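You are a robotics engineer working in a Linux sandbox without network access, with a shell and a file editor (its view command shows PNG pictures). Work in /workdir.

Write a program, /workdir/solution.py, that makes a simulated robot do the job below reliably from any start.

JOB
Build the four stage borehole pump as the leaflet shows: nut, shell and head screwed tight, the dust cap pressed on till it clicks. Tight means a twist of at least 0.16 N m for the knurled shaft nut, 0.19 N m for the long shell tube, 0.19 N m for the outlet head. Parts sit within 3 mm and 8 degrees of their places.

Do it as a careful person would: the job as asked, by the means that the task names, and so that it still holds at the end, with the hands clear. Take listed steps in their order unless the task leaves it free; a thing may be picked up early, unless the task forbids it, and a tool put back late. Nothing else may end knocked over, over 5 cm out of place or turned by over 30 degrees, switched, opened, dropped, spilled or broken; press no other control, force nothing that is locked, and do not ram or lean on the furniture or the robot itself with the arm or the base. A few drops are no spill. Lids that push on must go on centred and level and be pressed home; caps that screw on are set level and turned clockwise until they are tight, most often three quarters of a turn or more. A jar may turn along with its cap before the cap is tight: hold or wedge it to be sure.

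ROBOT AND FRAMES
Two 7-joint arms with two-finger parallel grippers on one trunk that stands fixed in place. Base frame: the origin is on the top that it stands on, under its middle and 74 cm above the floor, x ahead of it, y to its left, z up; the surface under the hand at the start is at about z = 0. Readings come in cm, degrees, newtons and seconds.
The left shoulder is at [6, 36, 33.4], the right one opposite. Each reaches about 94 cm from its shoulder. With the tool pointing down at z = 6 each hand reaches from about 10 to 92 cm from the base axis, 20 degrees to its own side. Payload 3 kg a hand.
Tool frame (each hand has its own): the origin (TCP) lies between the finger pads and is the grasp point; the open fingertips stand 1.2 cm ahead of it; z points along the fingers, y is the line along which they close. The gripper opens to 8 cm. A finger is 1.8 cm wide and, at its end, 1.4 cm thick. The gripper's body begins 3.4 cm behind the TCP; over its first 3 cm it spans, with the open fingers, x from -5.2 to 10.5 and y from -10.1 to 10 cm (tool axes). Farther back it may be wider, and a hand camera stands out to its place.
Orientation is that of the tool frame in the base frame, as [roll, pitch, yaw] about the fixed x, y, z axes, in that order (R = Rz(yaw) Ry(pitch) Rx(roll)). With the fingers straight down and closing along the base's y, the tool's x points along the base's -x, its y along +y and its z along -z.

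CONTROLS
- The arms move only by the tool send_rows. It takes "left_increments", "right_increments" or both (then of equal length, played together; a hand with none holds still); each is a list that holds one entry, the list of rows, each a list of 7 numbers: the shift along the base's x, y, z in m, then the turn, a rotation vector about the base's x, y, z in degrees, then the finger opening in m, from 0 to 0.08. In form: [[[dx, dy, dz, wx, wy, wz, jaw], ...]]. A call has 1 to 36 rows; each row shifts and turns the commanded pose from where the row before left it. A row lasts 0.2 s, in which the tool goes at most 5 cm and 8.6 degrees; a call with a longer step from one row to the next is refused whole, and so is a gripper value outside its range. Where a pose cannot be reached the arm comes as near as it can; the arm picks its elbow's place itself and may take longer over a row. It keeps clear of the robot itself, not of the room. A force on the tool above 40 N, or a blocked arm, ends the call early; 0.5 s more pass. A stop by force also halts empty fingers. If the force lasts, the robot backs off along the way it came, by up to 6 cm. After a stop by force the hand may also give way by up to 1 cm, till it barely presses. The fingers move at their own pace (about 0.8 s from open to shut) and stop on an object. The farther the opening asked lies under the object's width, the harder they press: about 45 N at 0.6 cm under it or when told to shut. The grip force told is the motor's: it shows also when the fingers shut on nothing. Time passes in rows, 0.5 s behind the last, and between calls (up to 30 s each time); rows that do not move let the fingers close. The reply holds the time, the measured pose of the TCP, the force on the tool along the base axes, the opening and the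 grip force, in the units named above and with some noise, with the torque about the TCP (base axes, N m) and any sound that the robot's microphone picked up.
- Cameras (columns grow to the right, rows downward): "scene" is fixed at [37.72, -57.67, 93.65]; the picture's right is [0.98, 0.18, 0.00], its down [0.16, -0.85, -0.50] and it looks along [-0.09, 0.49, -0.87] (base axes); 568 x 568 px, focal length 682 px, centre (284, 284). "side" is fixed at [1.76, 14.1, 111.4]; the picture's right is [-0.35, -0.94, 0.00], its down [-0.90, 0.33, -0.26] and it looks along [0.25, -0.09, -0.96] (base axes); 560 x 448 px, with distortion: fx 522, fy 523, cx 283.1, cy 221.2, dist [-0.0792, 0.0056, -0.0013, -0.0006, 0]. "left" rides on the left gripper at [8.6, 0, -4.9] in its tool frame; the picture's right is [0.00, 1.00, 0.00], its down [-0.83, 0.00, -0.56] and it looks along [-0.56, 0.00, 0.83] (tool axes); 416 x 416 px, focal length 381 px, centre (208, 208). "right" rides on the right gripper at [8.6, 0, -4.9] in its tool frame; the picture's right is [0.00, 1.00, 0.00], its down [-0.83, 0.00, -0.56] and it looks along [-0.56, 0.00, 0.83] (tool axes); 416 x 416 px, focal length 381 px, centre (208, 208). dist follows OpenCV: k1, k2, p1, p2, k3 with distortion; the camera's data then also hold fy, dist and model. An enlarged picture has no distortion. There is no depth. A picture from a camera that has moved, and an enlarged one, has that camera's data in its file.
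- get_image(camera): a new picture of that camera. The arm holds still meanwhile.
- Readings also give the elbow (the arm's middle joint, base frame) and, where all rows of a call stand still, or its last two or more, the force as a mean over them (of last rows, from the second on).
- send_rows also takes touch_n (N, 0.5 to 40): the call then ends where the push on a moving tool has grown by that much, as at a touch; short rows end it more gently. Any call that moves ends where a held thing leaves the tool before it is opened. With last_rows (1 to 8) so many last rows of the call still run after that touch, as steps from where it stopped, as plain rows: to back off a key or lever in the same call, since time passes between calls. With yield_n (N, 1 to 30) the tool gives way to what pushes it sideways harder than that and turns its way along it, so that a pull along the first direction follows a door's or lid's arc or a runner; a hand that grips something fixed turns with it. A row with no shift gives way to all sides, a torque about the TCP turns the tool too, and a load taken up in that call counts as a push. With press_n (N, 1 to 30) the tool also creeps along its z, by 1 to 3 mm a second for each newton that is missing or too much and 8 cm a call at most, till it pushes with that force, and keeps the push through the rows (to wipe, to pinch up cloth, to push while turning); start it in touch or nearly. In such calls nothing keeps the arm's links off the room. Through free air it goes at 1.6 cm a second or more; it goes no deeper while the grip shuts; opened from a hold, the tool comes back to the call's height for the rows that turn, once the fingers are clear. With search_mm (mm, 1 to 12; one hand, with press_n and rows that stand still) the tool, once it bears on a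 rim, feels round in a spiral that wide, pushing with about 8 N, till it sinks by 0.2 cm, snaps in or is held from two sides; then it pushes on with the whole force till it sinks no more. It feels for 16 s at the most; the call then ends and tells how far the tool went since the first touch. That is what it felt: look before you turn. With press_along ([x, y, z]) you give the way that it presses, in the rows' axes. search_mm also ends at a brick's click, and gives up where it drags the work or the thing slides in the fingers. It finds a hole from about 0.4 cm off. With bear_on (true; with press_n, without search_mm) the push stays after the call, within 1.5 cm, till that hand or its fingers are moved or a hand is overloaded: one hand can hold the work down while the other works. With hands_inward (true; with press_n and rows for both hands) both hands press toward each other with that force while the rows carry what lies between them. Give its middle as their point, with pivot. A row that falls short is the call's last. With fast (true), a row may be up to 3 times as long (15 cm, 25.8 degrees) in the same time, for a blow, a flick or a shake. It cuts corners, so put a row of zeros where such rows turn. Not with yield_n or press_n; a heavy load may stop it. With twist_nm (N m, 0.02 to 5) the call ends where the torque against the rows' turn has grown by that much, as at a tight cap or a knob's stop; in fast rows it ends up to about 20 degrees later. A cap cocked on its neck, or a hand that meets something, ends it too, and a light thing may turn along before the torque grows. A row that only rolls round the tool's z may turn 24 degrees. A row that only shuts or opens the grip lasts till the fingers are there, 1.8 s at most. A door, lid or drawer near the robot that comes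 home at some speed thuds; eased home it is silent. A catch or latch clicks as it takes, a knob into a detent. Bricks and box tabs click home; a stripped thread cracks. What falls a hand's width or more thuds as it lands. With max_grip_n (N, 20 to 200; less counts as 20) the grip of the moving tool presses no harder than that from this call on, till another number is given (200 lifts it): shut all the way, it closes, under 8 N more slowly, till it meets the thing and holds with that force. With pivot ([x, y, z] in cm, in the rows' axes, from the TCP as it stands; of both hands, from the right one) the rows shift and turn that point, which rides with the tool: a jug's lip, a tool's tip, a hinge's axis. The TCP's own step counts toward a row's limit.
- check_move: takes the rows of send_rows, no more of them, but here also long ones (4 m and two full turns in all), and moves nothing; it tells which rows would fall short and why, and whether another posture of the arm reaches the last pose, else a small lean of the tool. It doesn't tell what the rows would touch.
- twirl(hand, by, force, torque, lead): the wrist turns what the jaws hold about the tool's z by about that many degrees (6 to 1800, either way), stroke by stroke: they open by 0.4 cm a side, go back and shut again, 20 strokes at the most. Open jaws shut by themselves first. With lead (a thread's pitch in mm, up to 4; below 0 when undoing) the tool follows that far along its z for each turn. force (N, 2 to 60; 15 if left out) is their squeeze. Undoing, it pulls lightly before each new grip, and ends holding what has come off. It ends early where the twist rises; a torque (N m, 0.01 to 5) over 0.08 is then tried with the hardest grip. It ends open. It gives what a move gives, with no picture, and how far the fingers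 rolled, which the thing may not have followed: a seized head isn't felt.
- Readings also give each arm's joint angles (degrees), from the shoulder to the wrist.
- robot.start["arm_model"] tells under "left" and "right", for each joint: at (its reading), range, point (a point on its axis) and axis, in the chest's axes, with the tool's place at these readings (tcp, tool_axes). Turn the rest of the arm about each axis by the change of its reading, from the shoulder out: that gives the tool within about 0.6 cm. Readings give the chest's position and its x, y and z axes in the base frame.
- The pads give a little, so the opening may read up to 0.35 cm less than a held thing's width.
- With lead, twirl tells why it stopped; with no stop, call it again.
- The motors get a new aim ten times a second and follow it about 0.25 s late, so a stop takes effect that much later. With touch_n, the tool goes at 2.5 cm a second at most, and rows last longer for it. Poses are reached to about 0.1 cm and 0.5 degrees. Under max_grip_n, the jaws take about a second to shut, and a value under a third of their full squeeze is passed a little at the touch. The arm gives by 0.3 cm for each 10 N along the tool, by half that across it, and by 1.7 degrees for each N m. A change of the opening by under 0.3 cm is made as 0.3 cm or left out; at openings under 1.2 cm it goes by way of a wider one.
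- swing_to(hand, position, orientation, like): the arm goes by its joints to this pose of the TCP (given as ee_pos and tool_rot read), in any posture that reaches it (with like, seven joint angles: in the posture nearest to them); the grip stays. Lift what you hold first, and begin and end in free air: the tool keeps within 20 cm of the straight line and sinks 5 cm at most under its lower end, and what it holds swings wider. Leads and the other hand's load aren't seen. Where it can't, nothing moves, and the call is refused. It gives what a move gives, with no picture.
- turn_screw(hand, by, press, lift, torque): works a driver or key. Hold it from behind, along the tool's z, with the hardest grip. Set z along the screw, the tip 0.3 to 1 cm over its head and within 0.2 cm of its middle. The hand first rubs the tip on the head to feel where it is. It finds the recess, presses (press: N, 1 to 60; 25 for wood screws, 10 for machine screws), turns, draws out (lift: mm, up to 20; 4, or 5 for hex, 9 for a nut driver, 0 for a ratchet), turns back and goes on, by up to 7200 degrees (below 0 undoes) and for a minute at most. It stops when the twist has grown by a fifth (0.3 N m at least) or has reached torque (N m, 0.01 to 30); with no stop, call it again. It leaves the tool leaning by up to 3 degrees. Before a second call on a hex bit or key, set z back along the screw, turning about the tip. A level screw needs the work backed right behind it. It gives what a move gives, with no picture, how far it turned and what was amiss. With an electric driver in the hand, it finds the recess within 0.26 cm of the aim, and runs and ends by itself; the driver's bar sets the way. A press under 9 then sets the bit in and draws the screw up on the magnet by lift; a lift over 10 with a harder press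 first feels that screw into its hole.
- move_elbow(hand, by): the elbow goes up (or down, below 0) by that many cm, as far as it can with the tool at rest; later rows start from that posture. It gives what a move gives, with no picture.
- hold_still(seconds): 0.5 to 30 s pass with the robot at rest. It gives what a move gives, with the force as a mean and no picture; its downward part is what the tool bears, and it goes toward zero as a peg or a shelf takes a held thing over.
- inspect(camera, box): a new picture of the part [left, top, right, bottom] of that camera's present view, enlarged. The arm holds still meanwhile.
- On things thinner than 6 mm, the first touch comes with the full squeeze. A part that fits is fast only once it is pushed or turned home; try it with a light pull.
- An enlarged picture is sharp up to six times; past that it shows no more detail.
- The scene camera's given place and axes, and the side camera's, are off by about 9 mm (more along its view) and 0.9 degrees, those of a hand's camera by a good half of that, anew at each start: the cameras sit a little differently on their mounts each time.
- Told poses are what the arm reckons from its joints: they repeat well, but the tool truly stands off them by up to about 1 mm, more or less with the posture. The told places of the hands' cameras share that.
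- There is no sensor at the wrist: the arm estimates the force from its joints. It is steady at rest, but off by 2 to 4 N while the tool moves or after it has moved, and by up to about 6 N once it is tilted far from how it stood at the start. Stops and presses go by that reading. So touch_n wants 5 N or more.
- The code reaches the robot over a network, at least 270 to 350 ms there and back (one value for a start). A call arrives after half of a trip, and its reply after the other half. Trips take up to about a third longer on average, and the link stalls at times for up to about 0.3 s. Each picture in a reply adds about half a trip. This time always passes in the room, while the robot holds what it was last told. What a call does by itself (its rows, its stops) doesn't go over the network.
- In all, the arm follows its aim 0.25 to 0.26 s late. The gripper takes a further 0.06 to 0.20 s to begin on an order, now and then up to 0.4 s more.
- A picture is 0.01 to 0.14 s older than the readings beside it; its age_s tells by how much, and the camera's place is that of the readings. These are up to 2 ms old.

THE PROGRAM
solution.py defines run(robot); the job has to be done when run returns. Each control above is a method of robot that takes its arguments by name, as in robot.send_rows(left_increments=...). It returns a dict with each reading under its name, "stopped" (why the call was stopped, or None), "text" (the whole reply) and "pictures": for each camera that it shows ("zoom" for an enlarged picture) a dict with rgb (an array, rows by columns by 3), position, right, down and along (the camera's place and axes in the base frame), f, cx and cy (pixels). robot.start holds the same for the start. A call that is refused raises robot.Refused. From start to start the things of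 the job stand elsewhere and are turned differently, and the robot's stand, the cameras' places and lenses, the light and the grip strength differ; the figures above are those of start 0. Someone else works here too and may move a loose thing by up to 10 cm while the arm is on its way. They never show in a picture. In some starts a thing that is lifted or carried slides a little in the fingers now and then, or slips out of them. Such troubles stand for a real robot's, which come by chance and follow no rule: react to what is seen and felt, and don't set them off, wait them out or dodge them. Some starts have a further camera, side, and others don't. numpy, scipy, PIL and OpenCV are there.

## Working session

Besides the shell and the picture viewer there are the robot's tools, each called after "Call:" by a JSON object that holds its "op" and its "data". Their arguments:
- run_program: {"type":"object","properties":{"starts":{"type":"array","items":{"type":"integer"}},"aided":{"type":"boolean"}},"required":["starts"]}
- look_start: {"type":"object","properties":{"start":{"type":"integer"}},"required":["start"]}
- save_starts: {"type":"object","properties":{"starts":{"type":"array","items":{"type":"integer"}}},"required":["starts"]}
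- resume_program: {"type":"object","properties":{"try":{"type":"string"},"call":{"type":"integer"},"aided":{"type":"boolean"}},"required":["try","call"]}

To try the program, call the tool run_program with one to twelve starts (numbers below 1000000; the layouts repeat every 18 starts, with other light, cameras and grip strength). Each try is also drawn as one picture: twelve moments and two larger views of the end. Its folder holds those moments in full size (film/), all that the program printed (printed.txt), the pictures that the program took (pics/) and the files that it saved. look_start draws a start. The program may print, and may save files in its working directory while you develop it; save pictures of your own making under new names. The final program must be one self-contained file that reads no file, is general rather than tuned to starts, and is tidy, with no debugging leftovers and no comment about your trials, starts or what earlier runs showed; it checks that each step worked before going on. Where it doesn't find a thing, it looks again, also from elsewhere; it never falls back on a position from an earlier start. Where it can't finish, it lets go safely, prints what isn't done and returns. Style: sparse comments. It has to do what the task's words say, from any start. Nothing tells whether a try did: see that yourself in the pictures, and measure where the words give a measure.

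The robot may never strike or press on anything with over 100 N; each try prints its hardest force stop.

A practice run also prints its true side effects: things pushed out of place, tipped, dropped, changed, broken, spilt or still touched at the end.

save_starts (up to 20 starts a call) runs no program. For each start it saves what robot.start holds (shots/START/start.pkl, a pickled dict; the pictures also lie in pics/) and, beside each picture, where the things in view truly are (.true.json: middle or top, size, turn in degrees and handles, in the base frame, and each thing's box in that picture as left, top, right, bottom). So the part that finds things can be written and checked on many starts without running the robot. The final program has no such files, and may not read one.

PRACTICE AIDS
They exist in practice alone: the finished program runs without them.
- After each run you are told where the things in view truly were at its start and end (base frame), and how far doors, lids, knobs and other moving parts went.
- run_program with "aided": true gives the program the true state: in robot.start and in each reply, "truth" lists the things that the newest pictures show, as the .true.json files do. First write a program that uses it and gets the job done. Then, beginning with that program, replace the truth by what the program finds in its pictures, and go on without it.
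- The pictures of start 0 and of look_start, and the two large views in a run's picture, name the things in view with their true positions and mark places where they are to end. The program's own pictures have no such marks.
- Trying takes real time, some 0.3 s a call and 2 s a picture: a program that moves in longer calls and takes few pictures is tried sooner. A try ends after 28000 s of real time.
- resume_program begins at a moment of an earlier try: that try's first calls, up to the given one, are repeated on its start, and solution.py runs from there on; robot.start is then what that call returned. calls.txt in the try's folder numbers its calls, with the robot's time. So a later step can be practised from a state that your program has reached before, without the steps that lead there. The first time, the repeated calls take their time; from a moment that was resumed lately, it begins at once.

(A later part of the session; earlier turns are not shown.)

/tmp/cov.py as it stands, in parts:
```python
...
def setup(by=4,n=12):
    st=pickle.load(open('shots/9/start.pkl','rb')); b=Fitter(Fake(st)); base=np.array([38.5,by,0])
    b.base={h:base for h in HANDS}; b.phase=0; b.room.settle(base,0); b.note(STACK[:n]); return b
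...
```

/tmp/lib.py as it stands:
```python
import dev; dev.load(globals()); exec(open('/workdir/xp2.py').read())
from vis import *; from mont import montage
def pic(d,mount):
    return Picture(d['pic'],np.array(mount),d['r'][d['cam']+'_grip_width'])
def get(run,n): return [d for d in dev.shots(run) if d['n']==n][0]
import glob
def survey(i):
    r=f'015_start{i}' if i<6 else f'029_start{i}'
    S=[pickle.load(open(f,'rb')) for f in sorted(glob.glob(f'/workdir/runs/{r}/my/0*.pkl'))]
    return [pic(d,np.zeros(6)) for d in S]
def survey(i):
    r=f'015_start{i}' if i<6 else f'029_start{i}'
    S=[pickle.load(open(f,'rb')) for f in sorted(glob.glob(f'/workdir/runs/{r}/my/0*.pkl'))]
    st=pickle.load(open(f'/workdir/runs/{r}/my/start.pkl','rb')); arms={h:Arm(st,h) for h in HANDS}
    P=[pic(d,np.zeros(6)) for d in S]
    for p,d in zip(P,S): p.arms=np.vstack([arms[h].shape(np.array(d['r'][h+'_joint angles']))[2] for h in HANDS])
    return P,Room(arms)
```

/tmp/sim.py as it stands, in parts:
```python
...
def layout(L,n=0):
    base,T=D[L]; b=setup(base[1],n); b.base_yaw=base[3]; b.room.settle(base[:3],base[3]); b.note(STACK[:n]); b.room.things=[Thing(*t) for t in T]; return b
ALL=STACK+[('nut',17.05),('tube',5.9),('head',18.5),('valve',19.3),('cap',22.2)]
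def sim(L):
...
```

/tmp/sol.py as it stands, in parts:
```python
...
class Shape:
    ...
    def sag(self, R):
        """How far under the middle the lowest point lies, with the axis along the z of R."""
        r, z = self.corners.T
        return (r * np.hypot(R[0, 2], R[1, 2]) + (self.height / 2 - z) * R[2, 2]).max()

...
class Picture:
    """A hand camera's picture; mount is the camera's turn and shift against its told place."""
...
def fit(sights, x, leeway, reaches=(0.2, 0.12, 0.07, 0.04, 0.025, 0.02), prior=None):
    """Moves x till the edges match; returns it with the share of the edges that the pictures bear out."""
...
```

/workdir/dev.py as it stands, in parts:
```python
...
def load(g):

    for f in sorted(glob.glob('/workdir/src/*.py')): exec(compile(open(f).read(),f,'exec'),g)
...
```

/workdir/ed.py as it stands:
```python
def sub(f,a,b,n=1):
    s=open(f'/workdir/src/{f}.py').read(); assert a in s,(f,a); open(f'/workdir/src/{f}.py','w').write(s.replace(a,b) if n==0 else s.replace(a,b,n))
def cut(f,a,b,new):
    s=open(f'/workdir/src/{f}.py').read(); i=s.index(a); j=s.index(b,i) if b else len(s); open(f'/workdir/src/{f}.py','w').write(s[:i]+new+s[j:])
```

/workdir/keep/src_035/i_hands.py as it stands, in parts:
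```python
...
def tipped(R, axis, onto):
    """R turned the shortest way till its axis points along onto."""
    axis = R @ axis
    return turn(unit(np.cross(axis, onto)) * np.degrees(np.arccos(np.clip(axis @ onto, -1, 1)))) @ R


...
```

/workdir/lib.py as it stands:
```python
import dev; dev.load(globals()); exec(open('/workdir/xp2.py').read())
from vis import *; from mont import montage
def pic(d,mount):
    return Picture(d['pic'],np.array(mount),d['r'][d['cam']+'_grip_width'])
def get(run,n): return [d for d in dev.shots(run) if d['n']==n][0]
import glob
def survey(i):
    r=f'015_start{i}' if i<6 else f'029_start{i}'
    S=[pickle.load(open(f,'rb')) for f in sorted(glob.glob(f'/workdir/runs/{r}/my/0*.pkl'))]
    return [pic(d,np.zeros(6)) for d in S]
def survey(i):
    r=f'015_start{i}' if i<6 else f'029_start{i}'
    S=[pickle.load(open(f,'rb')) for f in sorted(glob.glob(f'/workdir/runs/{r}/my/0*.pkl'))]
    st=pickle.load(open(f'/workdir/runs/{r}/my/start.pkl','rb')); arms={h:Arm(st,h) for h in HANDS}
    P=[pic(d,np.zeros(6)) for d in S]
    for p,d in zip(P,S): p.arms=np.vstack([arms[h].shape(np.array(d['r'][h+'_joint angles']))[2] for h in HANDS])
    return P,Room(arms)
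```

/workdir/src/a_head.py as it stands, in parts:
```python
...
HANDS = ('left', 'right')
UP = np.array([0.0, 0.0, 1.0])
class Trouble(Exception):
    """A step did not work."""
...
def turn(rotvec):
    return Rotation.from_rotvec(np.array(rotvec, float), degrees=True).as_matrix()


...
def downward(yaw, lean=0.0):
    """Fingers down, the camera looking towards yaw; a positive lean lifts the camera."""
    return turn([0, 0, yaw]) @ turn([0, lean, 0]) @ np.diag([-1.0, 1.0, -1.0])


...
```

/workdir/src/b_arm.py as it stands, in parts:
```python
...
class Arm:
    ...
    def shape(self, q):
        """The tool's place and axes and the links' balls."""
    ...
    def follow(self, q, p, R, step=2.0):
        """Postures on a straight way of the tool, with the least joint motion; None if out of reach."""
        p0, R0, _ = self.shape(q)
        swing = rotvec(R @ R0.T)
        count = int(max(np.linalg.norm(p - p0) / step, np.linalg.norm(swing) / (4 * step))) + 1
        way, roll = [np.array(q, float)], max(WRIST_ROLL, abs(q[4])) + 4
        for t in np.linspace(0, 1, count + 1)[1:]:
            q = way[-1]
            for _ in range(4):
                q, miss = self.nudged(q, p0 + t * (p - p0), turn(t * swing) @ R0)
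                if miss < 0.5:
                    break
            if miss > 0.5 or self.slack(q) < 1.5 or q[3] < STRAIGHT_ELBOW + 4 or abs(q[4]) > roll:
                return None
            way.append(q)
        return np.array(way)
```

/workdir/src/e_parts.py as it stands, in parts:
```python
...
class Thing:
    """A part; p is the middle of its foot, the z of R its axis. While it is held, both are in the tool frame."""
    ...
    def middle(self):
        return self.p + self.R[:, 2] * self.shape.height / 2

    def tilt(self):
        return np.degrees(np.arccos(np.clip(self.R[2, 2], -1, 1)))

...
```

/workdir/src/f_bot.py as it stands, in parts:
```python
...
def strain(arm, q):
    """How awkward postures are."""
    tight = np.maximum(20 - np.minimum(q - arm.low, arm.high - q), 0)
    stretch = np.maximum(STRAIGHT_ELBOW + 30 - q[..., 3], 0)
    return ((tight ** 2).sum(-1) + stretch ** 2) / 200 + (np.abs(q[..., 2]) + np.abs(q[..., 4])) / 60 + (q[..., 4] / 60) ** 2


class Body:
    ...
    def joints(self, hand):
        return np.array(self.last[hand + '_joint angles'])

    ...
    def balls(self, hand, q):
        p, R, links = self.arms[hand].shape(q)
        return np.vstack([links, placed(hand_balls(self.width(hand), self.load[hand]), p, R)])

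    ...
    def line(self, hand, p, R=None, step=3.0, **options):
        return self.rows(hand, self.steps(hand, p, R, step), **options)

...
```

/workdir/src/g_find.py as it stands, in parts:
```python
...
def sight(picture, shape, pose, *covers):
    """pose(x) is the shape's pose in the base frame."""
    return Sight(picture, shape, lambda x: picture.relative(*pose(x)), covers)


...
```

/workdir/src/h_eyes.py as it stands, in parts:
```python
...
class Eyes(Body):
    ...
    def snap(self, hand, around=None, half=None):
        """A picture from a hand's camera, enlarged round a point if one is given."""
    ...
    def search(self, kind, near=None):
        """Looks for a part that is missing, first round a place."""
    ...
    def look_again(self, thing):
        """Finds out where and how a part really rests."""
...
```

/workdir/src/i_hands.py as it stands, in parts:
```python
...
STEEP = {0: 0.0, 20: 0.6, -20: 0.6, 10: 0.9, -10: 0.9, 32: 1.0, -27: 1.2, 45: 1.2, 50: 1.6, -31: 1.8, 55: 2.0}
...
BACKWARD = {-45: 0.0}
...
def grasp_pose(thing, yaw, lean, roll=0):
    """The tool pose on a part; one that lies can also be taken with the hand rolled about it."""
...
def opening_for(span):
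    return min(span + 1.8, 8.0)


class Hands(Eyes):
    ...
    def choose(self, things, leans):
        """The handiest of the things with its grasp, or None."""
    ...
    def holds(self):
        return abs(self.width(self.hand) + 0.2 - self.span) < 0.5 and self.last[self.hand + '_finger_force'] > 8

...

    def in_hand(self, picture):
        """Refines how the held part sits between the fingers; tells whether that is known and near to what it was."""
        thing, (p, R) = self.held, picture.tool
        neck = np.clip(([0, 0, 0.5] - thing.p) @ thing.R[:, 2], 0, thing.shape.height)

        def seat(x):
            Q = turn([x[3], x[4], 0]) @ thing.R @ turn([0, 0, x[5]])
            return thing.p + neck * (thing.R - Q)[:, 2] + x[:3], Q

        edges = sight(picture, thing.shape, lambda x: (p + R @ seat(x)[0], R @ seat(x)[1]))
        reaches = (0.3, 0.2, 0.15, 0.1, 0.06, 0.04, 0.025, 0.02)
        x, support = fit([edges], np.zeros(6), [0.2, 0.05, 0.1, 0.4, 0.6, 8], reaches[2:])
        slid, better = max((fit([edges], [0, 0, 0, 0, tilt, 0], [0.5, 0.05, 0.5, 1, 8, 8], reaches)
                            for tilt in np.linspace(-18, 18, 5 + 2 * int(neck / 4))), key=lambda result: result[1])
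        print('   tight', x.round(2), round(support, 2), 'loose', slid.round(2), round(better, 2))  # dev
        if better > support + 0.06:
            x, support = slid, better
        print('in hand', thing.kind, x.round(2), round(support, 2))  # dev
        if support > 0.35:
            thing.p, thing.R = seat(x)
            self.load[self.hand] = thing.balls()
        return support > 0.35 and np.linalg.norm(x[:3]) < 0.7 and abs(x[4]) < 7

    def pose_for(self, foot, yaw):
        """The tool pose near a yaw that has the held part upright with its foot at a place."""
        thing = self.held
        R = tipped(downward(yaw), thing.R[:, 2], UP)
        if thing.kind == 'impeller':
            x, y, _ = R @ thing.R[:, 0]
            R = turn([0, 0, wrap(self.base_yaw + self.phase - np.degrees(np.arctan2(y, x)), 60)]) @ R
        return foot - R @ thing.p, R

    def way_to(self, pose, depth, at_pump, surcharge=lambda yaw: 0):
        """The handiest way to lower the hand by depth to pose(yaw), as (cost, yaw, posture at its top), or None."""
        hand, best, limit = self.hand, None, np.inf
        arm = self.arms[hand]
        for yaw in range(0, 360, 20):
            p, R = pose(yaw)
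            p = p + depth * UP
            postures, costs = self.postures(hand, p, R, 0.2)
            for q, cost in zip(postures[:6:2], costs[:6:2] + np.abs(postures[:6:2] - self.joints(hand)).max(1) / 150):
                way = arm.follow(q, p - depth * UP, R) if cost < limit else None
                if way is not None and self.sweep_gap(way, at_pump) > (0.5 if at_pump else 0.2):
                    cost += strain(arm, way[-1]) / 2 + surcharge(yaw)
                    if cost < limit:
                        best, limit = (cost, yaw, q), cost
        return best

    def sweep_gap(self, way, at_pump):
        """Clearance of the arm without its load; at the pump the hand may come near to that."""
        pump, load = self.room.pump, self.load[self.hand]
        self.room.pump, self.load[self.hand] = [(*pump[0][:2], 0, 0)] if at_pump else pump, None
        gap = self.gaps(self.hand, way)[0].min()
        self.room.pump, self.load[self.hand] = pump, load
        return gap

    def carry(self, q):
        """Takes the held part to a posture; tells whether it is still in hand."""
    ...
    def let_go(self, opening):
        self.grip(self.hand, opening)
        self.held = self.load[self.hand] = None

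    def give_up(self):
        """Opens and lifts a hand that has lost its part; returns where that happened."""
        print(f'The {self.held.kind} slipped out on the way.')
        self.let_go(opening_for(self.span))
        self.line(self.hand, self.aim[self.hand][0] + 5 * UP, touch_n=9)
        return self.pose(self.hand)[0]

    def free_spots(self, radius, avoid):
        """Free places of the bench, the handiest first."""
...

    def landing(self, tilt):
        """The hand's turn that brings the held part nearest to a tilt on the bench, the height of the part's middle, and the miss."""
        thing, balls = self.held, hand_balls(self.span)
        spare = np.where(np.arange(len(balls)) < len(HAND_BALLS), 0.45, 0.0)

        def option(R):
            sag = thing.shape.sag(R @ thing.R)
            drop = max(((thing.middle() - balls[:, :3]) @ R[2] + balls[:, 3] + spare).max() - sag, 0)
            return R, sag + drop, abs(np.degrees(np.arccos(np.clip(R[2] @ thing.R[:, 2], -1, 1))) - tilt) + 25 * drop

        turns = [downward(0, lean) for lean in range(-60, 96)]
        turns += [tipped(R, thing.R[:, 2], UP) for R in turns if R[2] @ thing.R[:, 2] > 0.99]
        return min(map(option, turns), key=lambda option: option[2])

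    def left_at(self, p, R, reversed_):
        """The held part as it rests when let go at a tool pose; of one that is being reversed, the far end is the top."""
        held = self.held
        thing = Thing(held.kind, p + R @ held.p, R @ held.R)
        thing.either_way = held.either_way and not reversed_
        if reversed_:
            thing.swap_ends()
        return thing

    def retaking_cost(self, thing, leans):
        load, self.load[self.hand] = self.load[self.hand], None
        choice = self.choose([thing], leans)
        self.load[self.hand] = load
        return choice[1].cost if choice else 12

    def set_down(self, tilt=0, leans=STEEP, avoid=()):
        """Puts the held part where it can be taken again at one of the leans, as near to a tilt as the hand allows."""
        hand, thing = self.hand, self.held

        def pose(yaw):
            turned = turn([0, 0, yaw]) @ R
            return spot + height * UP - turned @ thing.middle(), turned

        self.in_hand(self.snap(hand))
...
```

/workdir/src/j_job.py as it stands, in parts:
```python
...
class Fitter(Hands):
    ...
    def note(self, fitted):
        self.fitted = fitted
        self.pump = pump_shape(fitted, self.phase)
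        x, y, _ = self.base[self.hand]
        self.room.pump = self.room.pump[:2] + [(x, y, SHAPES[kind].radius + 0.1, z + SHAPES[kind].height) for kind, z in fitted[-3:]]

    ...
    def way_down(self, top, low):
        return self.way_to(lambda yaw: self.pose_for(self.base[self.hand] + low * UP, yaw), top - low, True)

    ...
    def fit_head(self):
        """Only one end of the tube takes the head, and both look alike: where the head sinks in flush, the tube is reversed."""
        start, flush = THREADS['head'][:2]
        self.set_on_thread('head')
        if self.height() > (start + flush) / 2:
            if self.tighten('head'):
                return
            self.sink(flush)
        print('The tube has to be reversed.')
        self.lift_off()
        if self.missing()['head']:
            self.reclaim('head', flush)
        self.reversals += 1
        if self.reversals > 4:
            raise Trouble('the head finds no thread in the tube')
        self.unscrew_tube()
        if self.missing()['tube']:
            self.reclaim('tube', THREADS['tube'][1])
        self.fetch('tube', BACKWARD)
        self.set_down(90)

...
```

```bash
cd /workdir && cat xp3.py; ls runs/057_start217/my | grep -v '^0' | head -40 | tr '\n' ' '; head -30 /tmp/sim.py; ls keep; sed -n '280,400p' src/i_hands.py | grep -n '# dev'
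```

```text
# development harness: logs, state snapshots and truth beside the real program
import pickle,time,traceback
np.set_printoptions(precision=2,suppress=True,linewidth=170)
KEEP=('mount','base','base_yaw','phase','hand','held','fitted','span','aim','jaw','load','room','axis','yaw','pump')
LONG={'sleeve':'sleeve','bowl':'bowl','impeller':'impeller','diffuser':'diffuser','bearing':'bearing','nut':'nut','tube':'tube','head':'head','valve':'valve','cap':'cap'}
def save(b,label):
    def flat(t): return t and {k:v for k,v in vars(t).items() if k!='shape'}
    d={k:getattr(b,k) for k in KEEP if k not in('room','held','empty','pump')}
    d['room']={k:v for k,v in vars(b.room).items() if k not in('arms','things')}; d['things']=[flat(t) for t in b.room.things]; d['held']=flat(b.held)
    d['arm_model']=b.robot.start['arm_model']
    pickle.dump(d,open(f'my/state_{b.robot.n:04d}.pk','wb')); print(f'## state {b.robot.n} {label} t={b.last["t"]} real={time.time()-b.robot.t0:.0f} cpu={time.process_time():.0f}')
def restore(robot,f):
    d=pickle.load(open(f,'rb')); robot.start['arm_model']=d.pop('arm_model'); b=Fitter(robot)
    def thing(t):
        if t: u=Thing(t['kind'],t['p'],t['R']); vars(u).update(t); return u
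    vars(b.room).update(d.pop('room')); b.room.things=[thing(t) for t in d.pop('things')]; b.held=thing(d.pop('held')); vars(b).update(d)
    b.note(b.fitted); return b
def tr(b,kind,near=None):
    T=[t for t in getattr(b.robot,'__dict__').get('truth') or [] if kind in t['name'] and 'centre' in t]
    if near is not None: T=sorted(T,key=lambda t:np.linalg.norm(t['centre']-near))[:1]
    for t in T: print('    TRUE',t['name'],t['centre'],t['yaw'],t.get('tilt'),t.get('foot_top_z'))
def hook(cls,name,before=None,after=None):
    f=getattr(cls,name)
    def g(self,*a,**k):
        if before: before(self,*a)
        r=f(self,*a,**k)
        if after: after(self,*a)
        return r
    setattr(cls,name,g)
def tag(b,kind,*a): b.robot.tag=kind; save(b,kind)
hook(Fitter,'insert',tag); hook(Fitter,'unscrew_tube',lambda b:tag(b,'unscrew'))
hook(Eyes,'study',None,lambda b,g:tr(b,g.kind,g.middle()))
hook(Fitter,'measure',None,lambda b,kind,seat,high:tr(b,kind,b.base[b.hand]+(seat+SHAPES[kind].height/2)*UP))
hook(Hands,'in_hand',None,lambda b,p:b.held.kind in('tube','impeller') and tr(b,b.held.kind,b.pose(b.hand)[0]))
hook(Hands,'take',lambda b,t,g:t.kind=='tube' and print('    tube end',t.R[:,2]))
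_Trouble=Trouble.__init__
def guarded(robot,f,calls=3000,seconds=5000):
    con=dev.tofile(); robot=dev.Spy(robot,calls=calls,seconds=seconds)
    try: f(robot)
    except BaseException: traceback.print_exc(file=sys.stdout)
    print('## end',robot.n,f'real={time.time()-robot.t0:.0f} cpu={time.process_time():.0f}'); sys.stdout.flush()
    L=open('my/log.txt').read().splitlines(); sys.stdout=con
    print('\n'.join([l for l in L if l.startswith(('amiss','Trying','The ','Something','Stopped','Not fitted','The pump','Traceback','## end')) or 'heard' in l][-14:]))
_run=run
def run(robot): guarded(robot,_run)
log.txt start.pkl state_0055.pk state_0084.pk state_0116.pk state_0144.pk state_0177.pk state_0206.pk state_0256.pk state_0287.pk state_0317.pk state_0344.pk state_0372.pk state_0401.pk state_0428.pk state_0456.pk state_0487.pk state_0544.pk state_0608.pk state_0639.pk state_0698.pk state_0775.pk state_0817.pk state_0875.pk exec(open('/tmp/cov.py').read())
import time
D=pickle.load(open('keep/things.pkl','rb'))
def leans_for(kind,seat):
    if kind in('nut','tube','head','valve','cap'): return LEVEL
    return STEEP if kind == 'impeller' or seat > 13 else DEEP if seat < 11.5 else dict.fromkeys(STEEP, 3.0) | DEEP
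def layout(L,n=0):
    base,T=D[L]; b=setup(base[1],n); b.base_yaw=base[3]; b.room.settle(base[:3],base[3]); b.note(STACK[:n]); b.room.things=[Thing(*t) for t in T]; return b
ALL=STACK+[('nut',17.05),('tube',5.9),('head',18.5),('valve',19.3),('cap',22.2)]
def sim(L):
    b=layout(L); t0=time.time(); notes=[]
    for n,(kind,seat) in enumerate(ALL):
        b.note(ALL[:n]); wanted=[t for t in b.room.things if t.kind==kind]
        leans=leans_for(kind,seat); c=b.choose(wanted,{l:x+REGRASP for l,x in STEEP.items()}|leans); tag='regrasp '*bool(c and c[0].upright() and c[1].lean not in leans)
        if not c:
            notes.append(f'NONE {kind} {[t.middle()[:2].round(1).tolist() for t in wanted]}'); b.room.things.remove(wanted[0]); continue
        t,g=c
        if g[0]>3 or tag: notes.append(f'{tag}{kind} {t.middle()[:2].round().tolist()} c{g[0]:.1f} {g[1][0]} y{g[2]:.0f} l{g[3]}')
        b.room.things.remove(t); b.hand=g[1]
    print(L,f'{time.time()-t0:.0f}s','; '.join(notes),flush=True)
cal.pkl
cap_probe.py
drop.py
flip_probe.py
full.py
layouts.pkl
probe.py
sol_a.py
sol_b.py
sol_c.py
src_035
src_044
src_a
src_b
things.pkl
108:            print('set down', thing.kind, spot, 'tilt', round(np.degrees(np.arccos(np.clip(R[2] @ thing.R[:, 2], -1, 1)))), 'miss', round(miss, 1), 'cost', round(_, 1))  # dev
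```

```bash
cd /workdir && rm -rf keep/src_c && cp -r src keep/src_c && cat > /tmp/e.py <<'E'
from ed import *
sub('b_arm', """            way.append(q)
        return np.array(way)
""", """            way.append(q)
        return np.array(way)

    def trace(self, q, poses):
        \"\"\"Postures on straight ways through several poses; None if out of reach.\"\"\"
        way = np.array([q])
        for p, R in poses:
            leg = self.follow(way[-1], p, R)
            if leg is None:
                return None
            way = np.vstack([way, leg[1:]])
        return way
""")
cut('i_hands', "    def way_to(self, pose", "    def sweep_gap", '''    def way_to(self, path, depth, at_pump, surcharge=lambda yaw: 0):
        """The handiest way down by depth and on through the poses path(yaw), as (cost, yaw, posture at its top), or None."""
        hand, best, limit = self.hand, None, np.inf
        arm = self.arms[hand]
        for yaw in range(0, 360, 20):
            poses = path(yaw)
            postures, costs = self.postures(hand, poses[0][0] + depth * UP, poses[0][1], 0.2)
            for q, cost in zip(postures[:6:2], costs[:6:2] + np.abs(postures[:6:2] - self.joints(hand)).max(1) / 150):
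                way = arm.trace(q, poses) if cost < limit else None
                if way is not None and self.sweep_gap(way, at_pump) > (0.5 if at_pump else 0.2):
                    cost += strain(arm, way[-1]) / 2 + surcharge(yaw)
                    if cost < limit:
                        best, limit = (cost, yaw, q), cost
        return best

''')
sub('j_job', "lambda yaw: self.pose_for(self.base[self.hand] + low * UP, yaw), top", "lambda yaw: [self.pose_for(self.base[self.hand] + low * UP, yaw)], top")
sub('j_job', "self.set_down(90)", "self.tip_over()")
sub('i_hands', '''    def landing(self, tilt):
        """The hand's turn that brings the held part nearest to a tilt on the bench,''', '''    def landing(self):
        """The hand's turn that brings the held part nearest to upright on the bench,''')
sub('i_hands', "abs(np.degrees(np.arccos(np.clip(R[2] @ thing.R[:, 2], -1, 1))) - tilt) + 25 * drop", "np.degrees(np.arccos(np.clip(R[2] @ thing.R[:, 2], -1, 1))) + 25 * drop")
sub('i_hands', "def left_at(self, p, R, reversed_):", "def left_at(self, p, R, reversed_=False):")
cut('i_hands', "    def set_down(self", None, '''    def place_for(self, path, radius, surcharge, avoid=()):
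        """The handiest free spot for the poses path(spot, yaw), with that yaw and the posture above."""
        ways = []
        for rank, spot in enumerate(map(tuple, self.free_spots(radius, avoid))):
            way = self.way_to(functools.partial(path, spot), 5, False, functools.partial(surcharge, spot))
            ways += [(way[0] + rank / 10, spot, *way[1:])] if way else []
            if ways and min(way[0] for way in ways) < 3.5 + rank / 5:
                break
        if not ways:
            raise Trouble(f'no place for the {self.held.kind}')
        print('place for', self.held.kind, [np.round(v, 1).tolist() for v in min(ways, key=lambda way: way[0])], 'of', rank + 1)  # dev
        return min(ways, key=lambda way: way[0])[1:]

    def leave(self, thing, p, R, sink):
        """Lets go at a tool pose, or where the bench is felt on the way to sink below it; thing is the part as it then rests."""
        self.line(self.hand, p - sink * UP, R, 0.2, touch_n=6)
        self.let_go(opening_for(self.span))
        self.line(self.hand, p + 5 * UP, step=1.0)
        self.room.things.append(thing)

    def set_down(self, leans=STEEP, avoid=()):
        """Puts the held part where it can be taken again at one of the leans, as near to upright as the hand allows."""
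        hand, thing = self.hand, self.held

        def path(spot, yaw):
            turned = turn([0, 0, yaw]) @ R
            return [(spot + height * UP - turned @ thing.middle(), turned)]

        self.in_hand(self.snap(hand))
        R, height, miss = self.landing()
        again = functools.cache(lambda spot: self.retaking_cost(self.left_at(*path(spot, 0)[0]), leans) if miss < 3 else 0)
        radius = max(thing.shape.radius, thing.shape.height / 2 * (miss > 10))
        spot, yaw, above = self.place_for(path, radius, lambda spot, _: again(spot), avoid)
        if self.carry(above):
            self.in_hand(self.snap(hand))
            R, height, miss = self.landing()
            p, R = path(spot, yaw)[0]
            print('set down', thing.kind, 'miss', round(miss, 1))  # dev
            self.line(hand, p + 1.2 * UP, R, 1.0, touch_n=9)
        if not self.holds():
            return self.search(thing.kind, self.give_up())
        thing = self.left_at(p, R)
        self.leave(thing, p, R, 0.6 * (miss < 3))
        if miss >= 3:
            self.look_again(thing)

    def tip_over(self):
        """Lays the hanging part down with its foot kept just over the bench, as a weak grip does not bear it level."""
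        hand, thing = self.hand, self.held

        def path(spot, yaw, gap=0.4):
            hanging = tipped(downward(0), thing.R[:, 2], UP)
            turns = [turn([0, 0, yaw]) @ turn([0, tilt, 0]) @ hanging for tilt in range(0, 91, 15)]
            return [(spot + (thing.shape.sag(R @ thing.R) + gap) * UP - R @ thing.middle(), R) for R in turns]

        self.in_hand(self.snap(hand))
        again = functools.cache(lambda spot, yaw: self.retaking_cost(self.left_at(*path(spot, yaw, 0)[-1], True), STEEP))
        spot, yaw, above = self.place_for(path, thing.shape.height / 2, again)
        if self.carry(above):
            self.in_hand(self.snap(hand))
            p, R = path(spot, yaw, 0)[0]
            if self.line(hand, p - 0.6 * UP, R, 0.2, touch_n=6):
                print('foot felt', (self.pose(hand)[0] - p).round(2))  # dev
                thing.p = thing.p - max(self.pose(hand)[0][2] - p[2], 0) * thing.R[:, 2]
            if any(self.line(hand, p, R, 1.0, touch_n=15) for p, R in path(spot, yaw)) and self.holds():
                raise Trouble(f'the {thing.kind} does not tip over')
        if not self.holds():
            return self.search(thing.kind, self.give_up())
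        p, R = path(spot, yaw, 0)[-1]
        self.leave(self.left_at(p, R, True), p, R, 0.6)


''')
s=open('/workdir/src/i_hands.py').read(); i=s.index('    def in_hand'); print(s[i:s.index('    def pose_for')])
E
python3 - < /tmp/e.py; cat /tmp/cov.py | head -30
```

```text
    def in_hand(self, picture):
        """Refines how the held part sits between the fingers; tells whether that is known and near to what it was."""
        thing, (p, R) = self.held, picture.tool
        neck = np.clip(([0, 0, 0.5] - thing.p) @ thing.R[:, 2], 0, thing.shape.height)

        def seat(x):
            Q = turn([x[3], x[4], 0]) @ thing.R @ turn([0, 0, x[5]])
            return thing.p + neck * (thing.R - Q)[:, 2] + x[:3], Q

        edges = sight(picture, thing.shape, lambda x: (p + R @ seat(x)[0], R @ seat(x)[1]))
        reaches = (0.3, 0.2, 0.15, 0.1, 0.06, 0.04, 0.025, 0.02)
        x, support = fit([edges], np.zeros(6), [0.2, 0.05, 0.1, 0.4, 0.6, 8], reaches[2:])
        slid, better = max((fit([edges], [0, 0, 0, 0, tilt, 0], [0.5, 0.05, 0.5, 1, 8, 8], reaches)
                            for tilt in np.linspace(-18, 18, 5 + 2 * int(neck / 4))), key=lambda result: result[1])
        print('   tight', x.round(2), round(support, 2), 'loose', slid.round(2), round(better, 2))  # dev
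        if better > support + 0.06:
            x, support = slid, better
        print('in hand', thing.kind, x.round(2), round(support, 2))  # dev
        if support > 0.35:
            thing.p, thing.R = seat(x)
            self.load[self.hand] = thing.balls()
        return support > 0.35 and np.linalg.norm(x[:3]) < 0.7 and abs(x[4]) < 7


exec(open('/tmp/lib.py').read()); exec(open('fake.py').read())
import sys
def setup(by=4,n=12):
    st=pickle.load(open('shots/9/start.pkl','rb')); b=Fitter(Fake(st)); base=np.array([38.5,by,0])
    b.base={h:base for h in HANDS}; b.phase=0; b.room.settle(base,0); b.note(STACK[:n]); return b
def first(b,thing,leans):
    opening=opening_for(thing.span())
    for lean in leans:
        for yaw in range(0,360,10):
            p,R=grasp_pose(thing,yaw,lean)
            if b.room.hand_gap(placed(hand_balls(opening),p,R),thing)<0.25: continue
            for hand in HANDS:
                Q,_=b.postures(hand,p,R,0.25,skip=thing,opening=opening,alone=True)
                for q in Q[:6:2]:
                    if b.approach(hand,q,thing,opening) is not None: return lean,yaw,hand
```

```bash
cd /workdir && cat > /tmp/e.py <<'E'
from ed import *
sub('i_hands', """        edges = sight(picture, thing.shape, lambda x: (p + R @ seat(x)[0], R @ seat(x)[1]))
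""", """        def loosely(tilts):
            fits = [fit([edges], [0, 0, 0, 0, tilt, 0], [0.5, 0.05, 0.5, 1, 8, 8], reaches) for tilt in tilts]
            return max(fits, key=lambda result: result[1])

        edges = sight(picture, thing.shape, lambda x: (p + R @ seat(x)[0], R @ seat(x)[1]))
""")
cut('i_hands', "        slid, better = max((fit([edges]", "        print('   tight'", """        slid, better = loosely(np.linspace(-18, 18, 5 + 2 * int(neck / 4)))
        if thing.kind == 'tube' and max(support, better) < 0.35:
            slid, better = loosely(np.arange(-90, 91, 5))
""")
E
python3 - < /tmp/e.py; cat fake.py | head -40; cat > /tmp/t1.py <<'E'
exec(open('/tmp/cov.py').read())
import json,time,cv2
def pic(f,w):
    d=json.load(open(f+'.json')); d['rgb']=cv2.imread(f+'.png')[...,::-1].copy(); return Picture(d,np.zeros(6),w)
def hold(b,lean):
    t=Thing('tube',np.zeros(3)); p,R=grasp_pose(t,0,lean); t.p,t.R=-p@R,R.T; b.held=t; b.load[b.hand]=t.balls(); b.span=5.48; return t
b=setup(-6,14)
for f in ('runs/060_start235/pics/718_left','runs/059_start235/pics/718_left','runs/059_start235/pics/724_left','runs/059_start235/pics/714_left'):
    t=hold(b,-45); P=pic(f,5.33); t0=time.time(); b.in_hand(P); print(f[-22:],'axis in base',(P.tool[1]@t.R[:,2]).round(2),'foot',(P.tool[0]+P.tool[1]@t.p).round(1),round(time.time()-t0,1))
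E
python3 /tmp/t1.py
```

```text
# kinematic stand-in for planning tests
class Fake:
    class Refused(Exception): pass
    def __init__(s,start,verbose=False):
        s.start=start; s.state={k:v for k,v in start.items() if k not in('pictures','truth')}; s.arms={h:Arm(start,h) for h in HANDS}; s.n=0; s.verbose=verbose; s.tag=''
        for h in HANDS: s.set(h,np.array(start[h+'_joint angles']))
    def set(s,h,q):
        p,R,_=s.arms[h].shape(q); s.state=dict(s.state,**{h+'_joint angles':q,h+'_ee_pos':p,h+'_tool_rot':Rotation.from_matrix(R).as_euler('xyz',degrees=True)}); s.n+=1
        if s.verbose: print('   ',h,p.round(0),q.round(0))
        return s.state
    def swing_to(s,hand,position,orientation,like): return s.set(hand,np.array(like))
    def hold_still(s,seconds): return s.state
    def send_rows(s,**k):
        h='left' if 'left_increments' in k else 'right'; rows=np.array(k[h+'_increments'][0]); q=np.array(s.state[h+'_joint angles']); p,R,_=s.arms[h].shape(q)
        way=s.arms[h].follow(q,p+100*rows[:,:3].sum(0),turn(rows[:,3:6].sum(0))@R); assert way is not None
        s.state[h+'_grip_width']=rows[-1,6]*100
        return s.set(h,way[-1])
   tight [ 0.06  0.03 -0.02 -0.    0.01  0.06] 0.02 loose [ -0.47   0.24   0.39  -0.32 -64.56   1.98] 0.66
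in hand tube [ -0.47   0.24   0.39  -0.32 -64.56   1.98] 0.66
start235/pics/718_left axis in base [ 0.4  -0.15  0.9 ] foot [26.2 16.2  4.7] 4.0
   tight [-0.1  -0.02  0.03  0.05 -0.09 -0.  ] 0.01 loose [ -0.26  -0.03  -0.87  -1.53 -52.78   0.03] 0.33
in hand tube [ -0.26  -0.03  -0.87  -1.53 -52.78   0.03] 0.33
start235/pics/718_left axis in base [ 0.94 -0.34  0.  ] foot [20.3 17.9 10. ] 4.1
   tight [-0.   -0.    0.    0.01 -0.02 -0.  ] 0.02 loose [ -0.16  -0.    -0.91  -1.49 -53.03  -0.06] 0.62
in hand tube [ -0.16  -0.    -0.91  -1.49 -53.03  -0.06] 0.62
start235/pics/724_left axis in base [ 0.43 -0.68  0.6 ] foot [21.3 23.4 10.5] 4.1
   tight [ 0.18  0.23 -0.04  0.13  0.45 -0.  ] 0.64 loose [ 0.13  0.23 -0.07  0.16  0.62  0.07] 0.64
in hand tube [ 0.18  0.23 -0.04  0.13  0.45 -0.  ] 0.64
start235/pics/714_left axis in base [-0.01 -0.    1.  ] foot [49.2 35.7  7.2] 0.8
```

```bash
cd /workdir && cat > /tmp/t2.py <<'E'
exec(open('/tmp/sim.py').read())
import io,contextlib
def go(L):
    b=layout(L,15); b.note(ALL[:15]); b.room.things=[t for t in b.room.things if t.kind in('head','valve','cap')]
    b.snap=lambda *a:None; b.in_hand=lambda *a:True; b.holds=lambda:True
    hand=HANDS[L%2]; b.hand=hand
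    for h in HANDS: b.last=b.robot.set(h,b.parked[h]); b.aim[h]=b.pose(h)
    b.robot.state.update(stopped=None,text='')
    spot=b.free_spots(2.74,())[0]; t=Thing('tube',spot); b.room.things.append(t)
    t,g=b.choose([t],BACKWARD); b.hand=g.hand; b.last=b.robot.set(g.hand,g.above); b.aim[g.hand]=b.pose(g.hand)
    p,R=grasp_pose(t,g.yaw,g.lean); b.room.things.remove(t); t.p,t.R=(t.p-p)@R,R.T@t.R; b.held=t; b.load[b.hand]=t.balls(); b.span=5.48; b.jaw[b.hand]=5.4
    b.robot.state[b.hand+'_grip_width']=5.4
    t0=time.time(); n=b.robot.n; o=io.StringIO()
    with contextlib.redirect_stdout(o): b.tip_over()
    t=b.room.things[-1]; c=b.choose([t],STEEP)
    print(L,b.hand,o.getvalue().strip()[15:],f'{time.time()-t0:.0f}s calls',b.robot.n-n,'lies',t.middle().round(1),round(t.tilt()),'retake',c and (round(c[1].cost,1),c[1].hand,c[1].lean),flush=True)
for L in map(int,sys.argv[1:]): go(L)
E
(python3 /tmp/t2.py 0 1 2 3 4 5 6 7 8 > /tmp/o1 2>&1 &  python3 /tmp/t2.py 9 10 11 12 13 14 15 16 17 > /tmp/o2 2>&1; wait); cat /tmp/o1 /tmp/o2 | cut -c1-220
```

```text
0 left [6.3, [38.0, 28.0, 0.0], 240, [-16.5, -4.6, 12.5, 152.2, 40.2, 67.9, -152.0]] of 16 12s calls 12 lies [38.  28.   2.7] 90 retake (np.float64(2.2), 'right', 0)
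1 right [4.8, [42.0, -44.0, 0.0], 80, [52.5, -41.1, -88.6, 154.9, 1.3, 44.2, -110.0]] of 8 11s calls 12 lies [ 42.  -44.    2.7] 90 retake (np.float64(1.9), 'right', 0)
2 left [5.5, [34.0, 24.0, 0.0], 240, [-19.9, -11.8, 23.0, 159.4, 47.9, 67.1, -152.0]] of 11 9s calls 12 lies [34.  24.   2.7] 90 retake (np.float64(2.0), 'right', -12)
3 right [4.8, [42.0, -44.0, 0.0], 80, [52.5, -41.1, -88.6, 154.9, 1.3, 44.2, -110.0]] of 8 10s calls 12 lies [ 42.  -44.    2.7] 90 retake (np.float64(1.9), 'right', 0)
4 left [6.4, [42.0, 28.0, 0.0], 240, [-23.4, 1.3, 19.5, 145.1, 38.9, 68.0, -150.0]] of 16 9s calls 12 lies [42.  28.   2.7] 90 retake (np.float64(1.9), 'left', 0)
5 right [4.5, [34.0, -12.0, 0.0], 120, [99.7, -41.8, -84.8, 161.2, 4.8, 32.9, -104.0]] of 6 9s calls 12 lies [ 34.  -12.    2.7] 90 retake (np.float64(1.6), 'left', 35)
6 left [5.5, [34.0, 24.0, 0.0], 240, [-19.9, -11.8, 23.0, 159.4, 47.9, 67.1, -152.0]] of 11 13s calls 12 lies [34.  24.   2.7] 90 retake (np.float64(2.0), 'right', -12)
7 right [4.9, [38.0, -20.0, 0.0], 120, [89.2, -41.8, -87.5, 156.2, -0.2, 45.0, -110.0]] of 8 22s calls 12 lies [ 38.  -20.    2.7] 90 retake (np.float64(2.0), 'left', -12)
8 left [6.2, [38.0, 28.0, 0.0], 240, [-16.5, -4.6, 12.5, 152.2, 40.2, 67.9, -152.0]] of 15 13s calls 12 lies [38.  28.   2.7] 90 retake (np.float64(2.2), 'right', 0)
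9 right [5.4, [34.0, -20.0, 0.0], 120, [80.4, -40.6, -79.8, 163.4, 2.9, 43.5, -112.0]] of 11 24s calls 12 lies [ 34.  -20.    2.7] 90 retake (np.float64(2.0), 'left', -27)
10 left [5.5, [30.0, -20.0, 0.0], 160, [40.6, 46.6, 24.0, 78.2, 11.8, 92.7, -140.0]] of 12 14s calls 14 lies [ 30.  -20.    2.7] 90 retake (np.float64(1.8), 'left', 35)
11 right [4.7, [42.0, -44.0, 0.0], 80, [52.5, -41.1, -88.6, 154.9, 1.3, 44.2, -110.0]] of 7 15s calls 12 lies [ 42.  -44.    2.7] 90 retake (np.float64(1.9), 'right', 0)
12 left [6.1, [42.0, 40.0, 0.0], 240, [-62.1, 6.7, 42.1, 139.7, 24.5, 73.2, -154.0]] of 14 11s calls 12 lies [42.  40.   2.7] 90 retake (np.float64(1.9), 'left', 0)
13 right [4.8, [42.0, -44.0, 0.0], 80, [52.5, -41.1, -88.6, 154.9, 1.3, 44.2, -110.0]] of 8 11s calls 12 lies [ 42.  -44.    2.7] 90 retake (np.float64(1.9), 'right', 0)
14 left [5.5, [34.0, 20.0, 0.0], 220, [30.9, -4.7, -19.1, 152.1, 35.4, 67.9, -152.0]] of 11 11s calls 12 lies [34.  20.   2.7] 90 retake (np.float64(1.9), 'right', -27)
15 right [5.3, [38.0, -32.0, 0.0], 100, [59.5, -41.3, -81.3, 162.2, 0.6, 45.5, -112.0]] of 10 18s calls 12 lies [ 38.  -32.    2.7] 90 retake (np.float64(2.0), 'right', 45)
16 left [5.0, [26.0, -12.0, 0.0], 180, [37.2, 24.0, 19.4, 114.3, 30.0, 72.9, -140.0]] of 9 12s calls 13 lies [ 26.  -12.    2.7] 90 retake (np.float64(1.8), 'left', 45)
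17 right [5.1, [42.0, -40.0, 0.0], 80, [54.0, -42.6, -86.3, 158.9, 0.9, 39.1, -106.0]] of 10 18s calls 12 lies [ 42.  -40.    2.7] 90 retake (np.float64(2.0), 'right', 0)
```

```bash
cd /workdir && cat > /tmp/t3.py <<'E'
exec(open('/tmp/sim.py').read())
L=1
b=layout(L,15); b.note(ALL[:15]); b.room.things=[t for t in b.room.things if t.kind in('head','valve','cap')]
print(b.base['left'], b.arms['right'].low,b.arms['right'].high)
for hand,spot in (('right',(42,-40,0)),('right',(46,-40,0)),('right',(30,-8,0)),('left',(42,36,0))):
    b.hand=hand; arm=b.arms[hand]
    for h in HANDS: b.last=b.robot.set(h,b.parked[h]); b.aim[h]=b.pose(h)
    t=Thing('tube',np.zeros(3)); p,R=grasp_pose(t,0,-45); t.p,t.R=-p@R,R.T; b.held=t; b.load[hand]=t.balls(); b.robot.state[hand+'_grip_width']=5.4
    print(hand,spot)
    for yaw in range(0,360,20):
        turns=[downward(yaw,a-45) for a in range(0,91,15)]
        poses=[(spot+(t.shape.sag(R@t.R)+.4)*UP-R@t.middle(),R) for R in turns]
        Q,C=b.postures(hand,poses[0][0]+5*UP,poses[0][1],0.2)
        if not len(Q): continue
        k=next((k for k in range(7,0,-1) if arm.trace(Q[0],poses[:k]) is not None),0)
        w=arm.trace(Q[0],poses[:k])
        print('  ',yaw,round(C[0],1),'legs',k,Q[0].round().astype(int).tolist(),w[-1].round().astype(int).tolist(),'strain',strain(arm,w[-1]).round(1),'gap',round(b.sweep_gap(w,False),1))
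E
python3 /tmp/t3.py | sed 's/, /,/g'
```

```text
[38.5 -6.   0. ] [-164.  -99. -164.    6. -164.  -33. -209.] [164.  99. 164. 174. 164. 179. 119.]
right (42,-40,0)
   40 4.7 legs 7 [49,-39,-66,171,63,3,-122] [41,36,-31,127,-5,61,-28] strain 0.6 gap -3.1
   60 2.4 legs 7 [48,-45,-84,168,0,20,-92] [66,41,-48,136,0,49,-44] strain 0.8 gap 2.1
   80 1.6 legs 7 [54,-43,-86,159,1,39,-106] [70,35,-48,146,-20,37,-39] strain 1.2 gap 2.1
   100 1.5 legs 7 [-115,39,88,149,0,55,-118] [-113,-28,133,153,-56,29,-24] strain 4.0 gap 2.1
   120 0.9 legs 5 [-7,5,-13,139,29,76,-158] [-15,0,9,165,-63,14,-64] strain 2.9 gap 2.4
   140 0.5 legs 5 [-25,9,10,134,16,80,-164] [-77,1,64,165,-83,7,-71] strain 5.0 gap -1.2
   160 0.2 legs 4 [-9,11,-1,130,7,84,-174] [-7,-7,2,169,1,18,-165] strain 1.2 gap 5.3
   180 0.2 legs 4 [3,11,-8,130,-2,84,-184] [1,-7,-10,169,-4,18,-184] strain 1.4 gap 4.4
   200 0.3 legs 4 [3,10,-2,132,-13,82,-192] [-2,-7,-8,169,-3,18,-207] strain 2.9 gap 2.8
   220 1.2 legs 2 [6,7,0,137,-24,77,-200] [2,3,-2,148,-23,55,-202] strain 1.4 gap 3.1
   240 2.1 legs 6 [100,61,-86,145,26,65,102] [42,15,-59,158,85,42,25] strain 4.5 gap 3.0
   260 1.8 legs 7 [110,49,-90,155,11,46,102] [88,-39,-126,150,17,30,45] strain 2.5 gap 2.5
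   280 2.0 legs 7 [-62,-44,84,165,-1,28,98] [-81,39,48,140,6,45,43] strain 0.9 gap 2.5
right (46,-40,0)
   40 2.8 legs 7 [60,-43,-88,170,3,-4,-76] [159,-40,-150,116,-40,78,-3] strain 4.9 gap -6.7
   60 1.8 legs 7 [59,-45,-89,162,0,19,-90] [160,-36,-148,125,-52,73,-9] strain 5.5 gap -1.1
   80 1.5 legs 7 [-115,43,88,153,1,38,-104] [-21,32,35,134,-66,68,-12] strain 2.9 gap 0.3
   100 1.2 legs 7 [-25,5,4,140,40,68,-148] [10,22,5,145,-74,49,-17] strain 2.8 gap 1.7
   120 0.8 legs 6 [-13,10,-5,132,30,77,-156] [9,10,-6,155,-89,25,-32] strain 3.8 gap 2.1
   140 0.4 legs 5 [-13,14,-2,126,18,83,-164] [-6,4,-5,160,-72,7,-79] strain 2.9 gap 3.2
   160 0.2 legs 5 [-14,16,5,122,6,86,-172] [30,8,-47,160,-82,-5,-93] strain 4.2 gap 3.9
   180 0.1 legs 5 [1,17,-6,121,-2,87,-184] [-22,4,11,171,-12,-10,-179] strain 1.8 gap 3.8
   200 0.6 legs 3 [-1,15,2,124,-14,85,-192] [-6,2,1,150,-10,42,-197] strain 0.6 gap 0.7
   220 1.4 legs 2 [-3,12,8,129,-25,80,-200] [-7,8,7,141,-24,57,-202] strain 1.5 gap 0.6
   240 2.0 legs 6 [93,62,-83,138,25,66,102] [42,22,-57,152,86,47,29] strain 4.4 gap 3.0
   260 1.6 legs 7 [101,49,-85,148,9,46,102] [12,31,-37,139,73,66,13] strain 3.3 gap 2.5
   280 1.6 legs 6 [-72,-45,90,158,0,27,96] [-161,-23,142,138,53,54,18] strain 5.5 gap 3.2
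   300 2.3 legs 6 [-70,-44,88,167,-1,6,82] [-161,-27,144,131,42,59,10] strain 5.1 gap 4.2
   320 3.9 legs 7 [100,30,-78,171,37,-20,32] [17,44,-35,112,38,82,-3] strain 1.6 gap 2.5
right (30,-8,0)
   100 4.3 legs 7 [105,-39,-70,171,46,6,-112] [106,39,-39,128,0,59,-34] strain 0.7 gap -2.9
   120 3.6 legs 7 [106,-44,-84,165,2,24,-96] [128,45,-52,137,6,47,-50] strain 1.0 gap -3.2
   140 3.0 legs 7 [114,-42,-88,156,0,43,-108] [133,39,-53,148,-14,32,-46] strain 1.2 gap -3.1
   160 2.0 legs 7 [-56,39,86,146,-1,58,-120] [-51,-31,127,154,-57,24,-25] strain 4.0 gap -1.9
   220 2.0 legs 4 [49,12,-2,128,5,84,-176] [51,-6,0,168,0,18,-170] strain 1.0 gap -1.8
   240 1.5 legs 4 [60,12,-7,129,-4,84,-186] [57,-6,-10,168,-3,18,-189] strain 1.2 gap -2.7
   260 2.0 legs 3 [60,10,-2,132,-15,81,-194] [54,-3,-5,157,-12,40,-200] strain 1.0 gap -3.2
   280 2.0 legs 2 [64,7,-1,137,-26,76,-202] [59,3,-3,148,-25,54,-204] strain 1.8 gap -2.4
   300 3.6 legs 3 [-19,25,85,142,-54,85,-196] [-48,33,92,154,-64,55,-202] strain 4.6 gap -2.1
   320 2.9 legs 7 [-14,-38,87,156,-7,42,112] [-29,36,50,147,20,34,41] strain 1.3 gap -3.5
   340 2.2 legs 7 [-7,-42,82,166,-9,23,100] [-25,42,49,137,-1,48,46] strain 0.8 gap -4.1
left (42,36,0)
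   40 5.3 legs 7 [117,34,-75,171,72,-13,14] [32,44,-45,122,46,82,-7] strain 2.1 gap -6.3
   60 3.4 legs 7 [-51,-41,75,171,-21,15,102] [-58,35,38,134,8,54,33] strain 0.8 gap -13.7
   80 1.9 legs 7 [-57,-42,84,162,-4,34,104] [-72,34,45,143,17,41,38] strain 1.1 gap -15.6
   100 2.1 legs 7 [113,48,-89,153,11,51,106] [96,-35,-127,153,33,27,37] strain 3.0 gap -16.7
   120 2.3 legs 5 [104,64,-86,142,28,71,104] [86,17,-86,162,76,30,50] strain 4.6 gap -0.9
   140 0.9 legs 3 [17,7,-6,136,-20,79,-198] [10,-4,-11,159,-17,38,-206] strain 2.0 gap 2.5
   160 0.3 legs 4 [13,10,-8,131,-9,83,-190] [9,-7,-13,169,-5,18,-198] strain 1.9 gap 1.7
   180 0.0 legs 4 [0,11,0,130,0,84,-180] [0,-7,0,170,0,18,-180] strain 1.2 gap 2.9
   200 0.6 legs 4 [2,10,-7,131,11,83,-172] [5,-7,-3,169,-1,18,-157] strain 1.2 gap 2.3
```

```bash
cd /workdir && cat > /tmp/e.py <<'E'
from ed import *
sub('i_hands', "for tilt in range(0, 91, 15)]", "for tilt in range(30, 91, 15)]")
cut('i_hands', "            p, R = path(spot, yaw, 0)[0]\n", "            if any(self.line(hand, p, R, 1.0, touch_n=15)", "")
E
python3 - < /tmp/e.py; (python3 /tmp/t2.py 0 1 2 3 4 5 6 7 8 > /tmp/o1 2>&1 &  python3 /tmp/t2.py 9 10 11 12 13 14 15 16 17 > /tmp/o2 2>&1; wait); cat /tmp/o1 /tmp/o2 | sed -E 's/\.0\b//g; s/np.float64//; s/, /,/g; s/lies.*retake/retake/' | cut -c1-150
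```

```text
0 left [4.8,[42,40,0],280,[-3.5,-14.1,-2.6,161.7,26.2,34.1,-108]] of 8 16s calls 9 retake ((2),'left',0)
1 right [4.5,[42,-44,0],80,[1.5,-13.3,-14.8,160.3,20.5,35.1,-110]] of 6 26s calls 9 retake ((1.9),'right',0)
2 left [4.9,[42,36,0],260,[13,-14.6,-14.2,161.2,18.7,37.3,-116]] of 8 19s calls 9 retake ((1.9),'left',0)
3 right [4.1,[46,-44,0],340,[-12.6,-6.3,-0.1,159.6,-9.1,12,16]] of 4 12s calls 9 retake ((2.1),'right',0)
4 left [3.9,[46,36,0],280,[6.9,-8,-6.4,155.6,26.6,32.3,-102]] of 4 11s calls 9 retake ((1.8),'left',0)
5 right [3.9,[34,-12,0],120,[44.2,-13.1,-2.8,161.2,27.4,31.8,-102]] of 4 18s calls 9 retake ((1.6),'left',35)
6 left [4.4,[46,32,0],280,[6.8,-7.7,0,155.7,28.9,30.9,-98]] of 8 31s calls 9 retake ((1.8),'left',0)
7 right [4.4,[42,-24,0],100,[21.6,-11.3,-2.6,159.1,27.2,32.7,-104]] of 6 36s calls 9 retake ((1.9),'right',0)
8 left [4.7,[42,40,0],280,[-3.5,-14.1,-2.6,161.7,26.2,34.1,-108]] of 8 15s calls 9 retake ((2),'left',0)
9 right [5.1,[42,-36,0],100,[13,-14.6,-14.2,161.2,18.7,37.3,-116]] of 9 32s calls 9 retake ((1.9),'right',0)
10 left [3.9,[46,44,0],20,[-12.6,-6.3,-0.1,159.6,-9.1,12,16]] of 4 11s calls 9 retake ((2.1),'left',0)
11 right [4.1,[46,-44,0],340,[-12.6,-6.3,-0.1,159.6,-9.1,12,16]] of 4 12s calls 9 retake ((2.1),'right',0)
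12 left [4.9,[42,44,0],280,[1.5,-13.3,-14.8,160.3,20.5,35.1,-110]] of 8 14s calls 9 retake ((1.9),'left',0)
13 right [4.4,[42,-44,0],80,[1.5,-13.3,-14.8,160.3,20.5,35.1,-110]] of 6 15s calls 9 retake ((1.9),'right',0)
14 left [4.5,[46,32,0],280,[6.8,-7.7,0,155.7,28.9,30.9,-98]] of 9 23s calls 9 retake ((1.8),'left',0)
15 right [4.5,[46,-36,0],80,[6.9,-8,-6.4,155.6,26.6,32.3,-102]] of 8 28s calls 9 retake ((1.8),'right',0)
16 left [3.6,[26,-12,0],300,[67.7,9.1,-0.9,138.8,-5.6,17.2,12]] of 5 15s calls 10 retake ((1.7),'left',-12)
17 right [4.2,[46,-40,0],80,[-6,-7.5,0.7,154.6,27.1,34.7,-108]] of 5 25s calls 9 retake ((1.9),'right',0)
```

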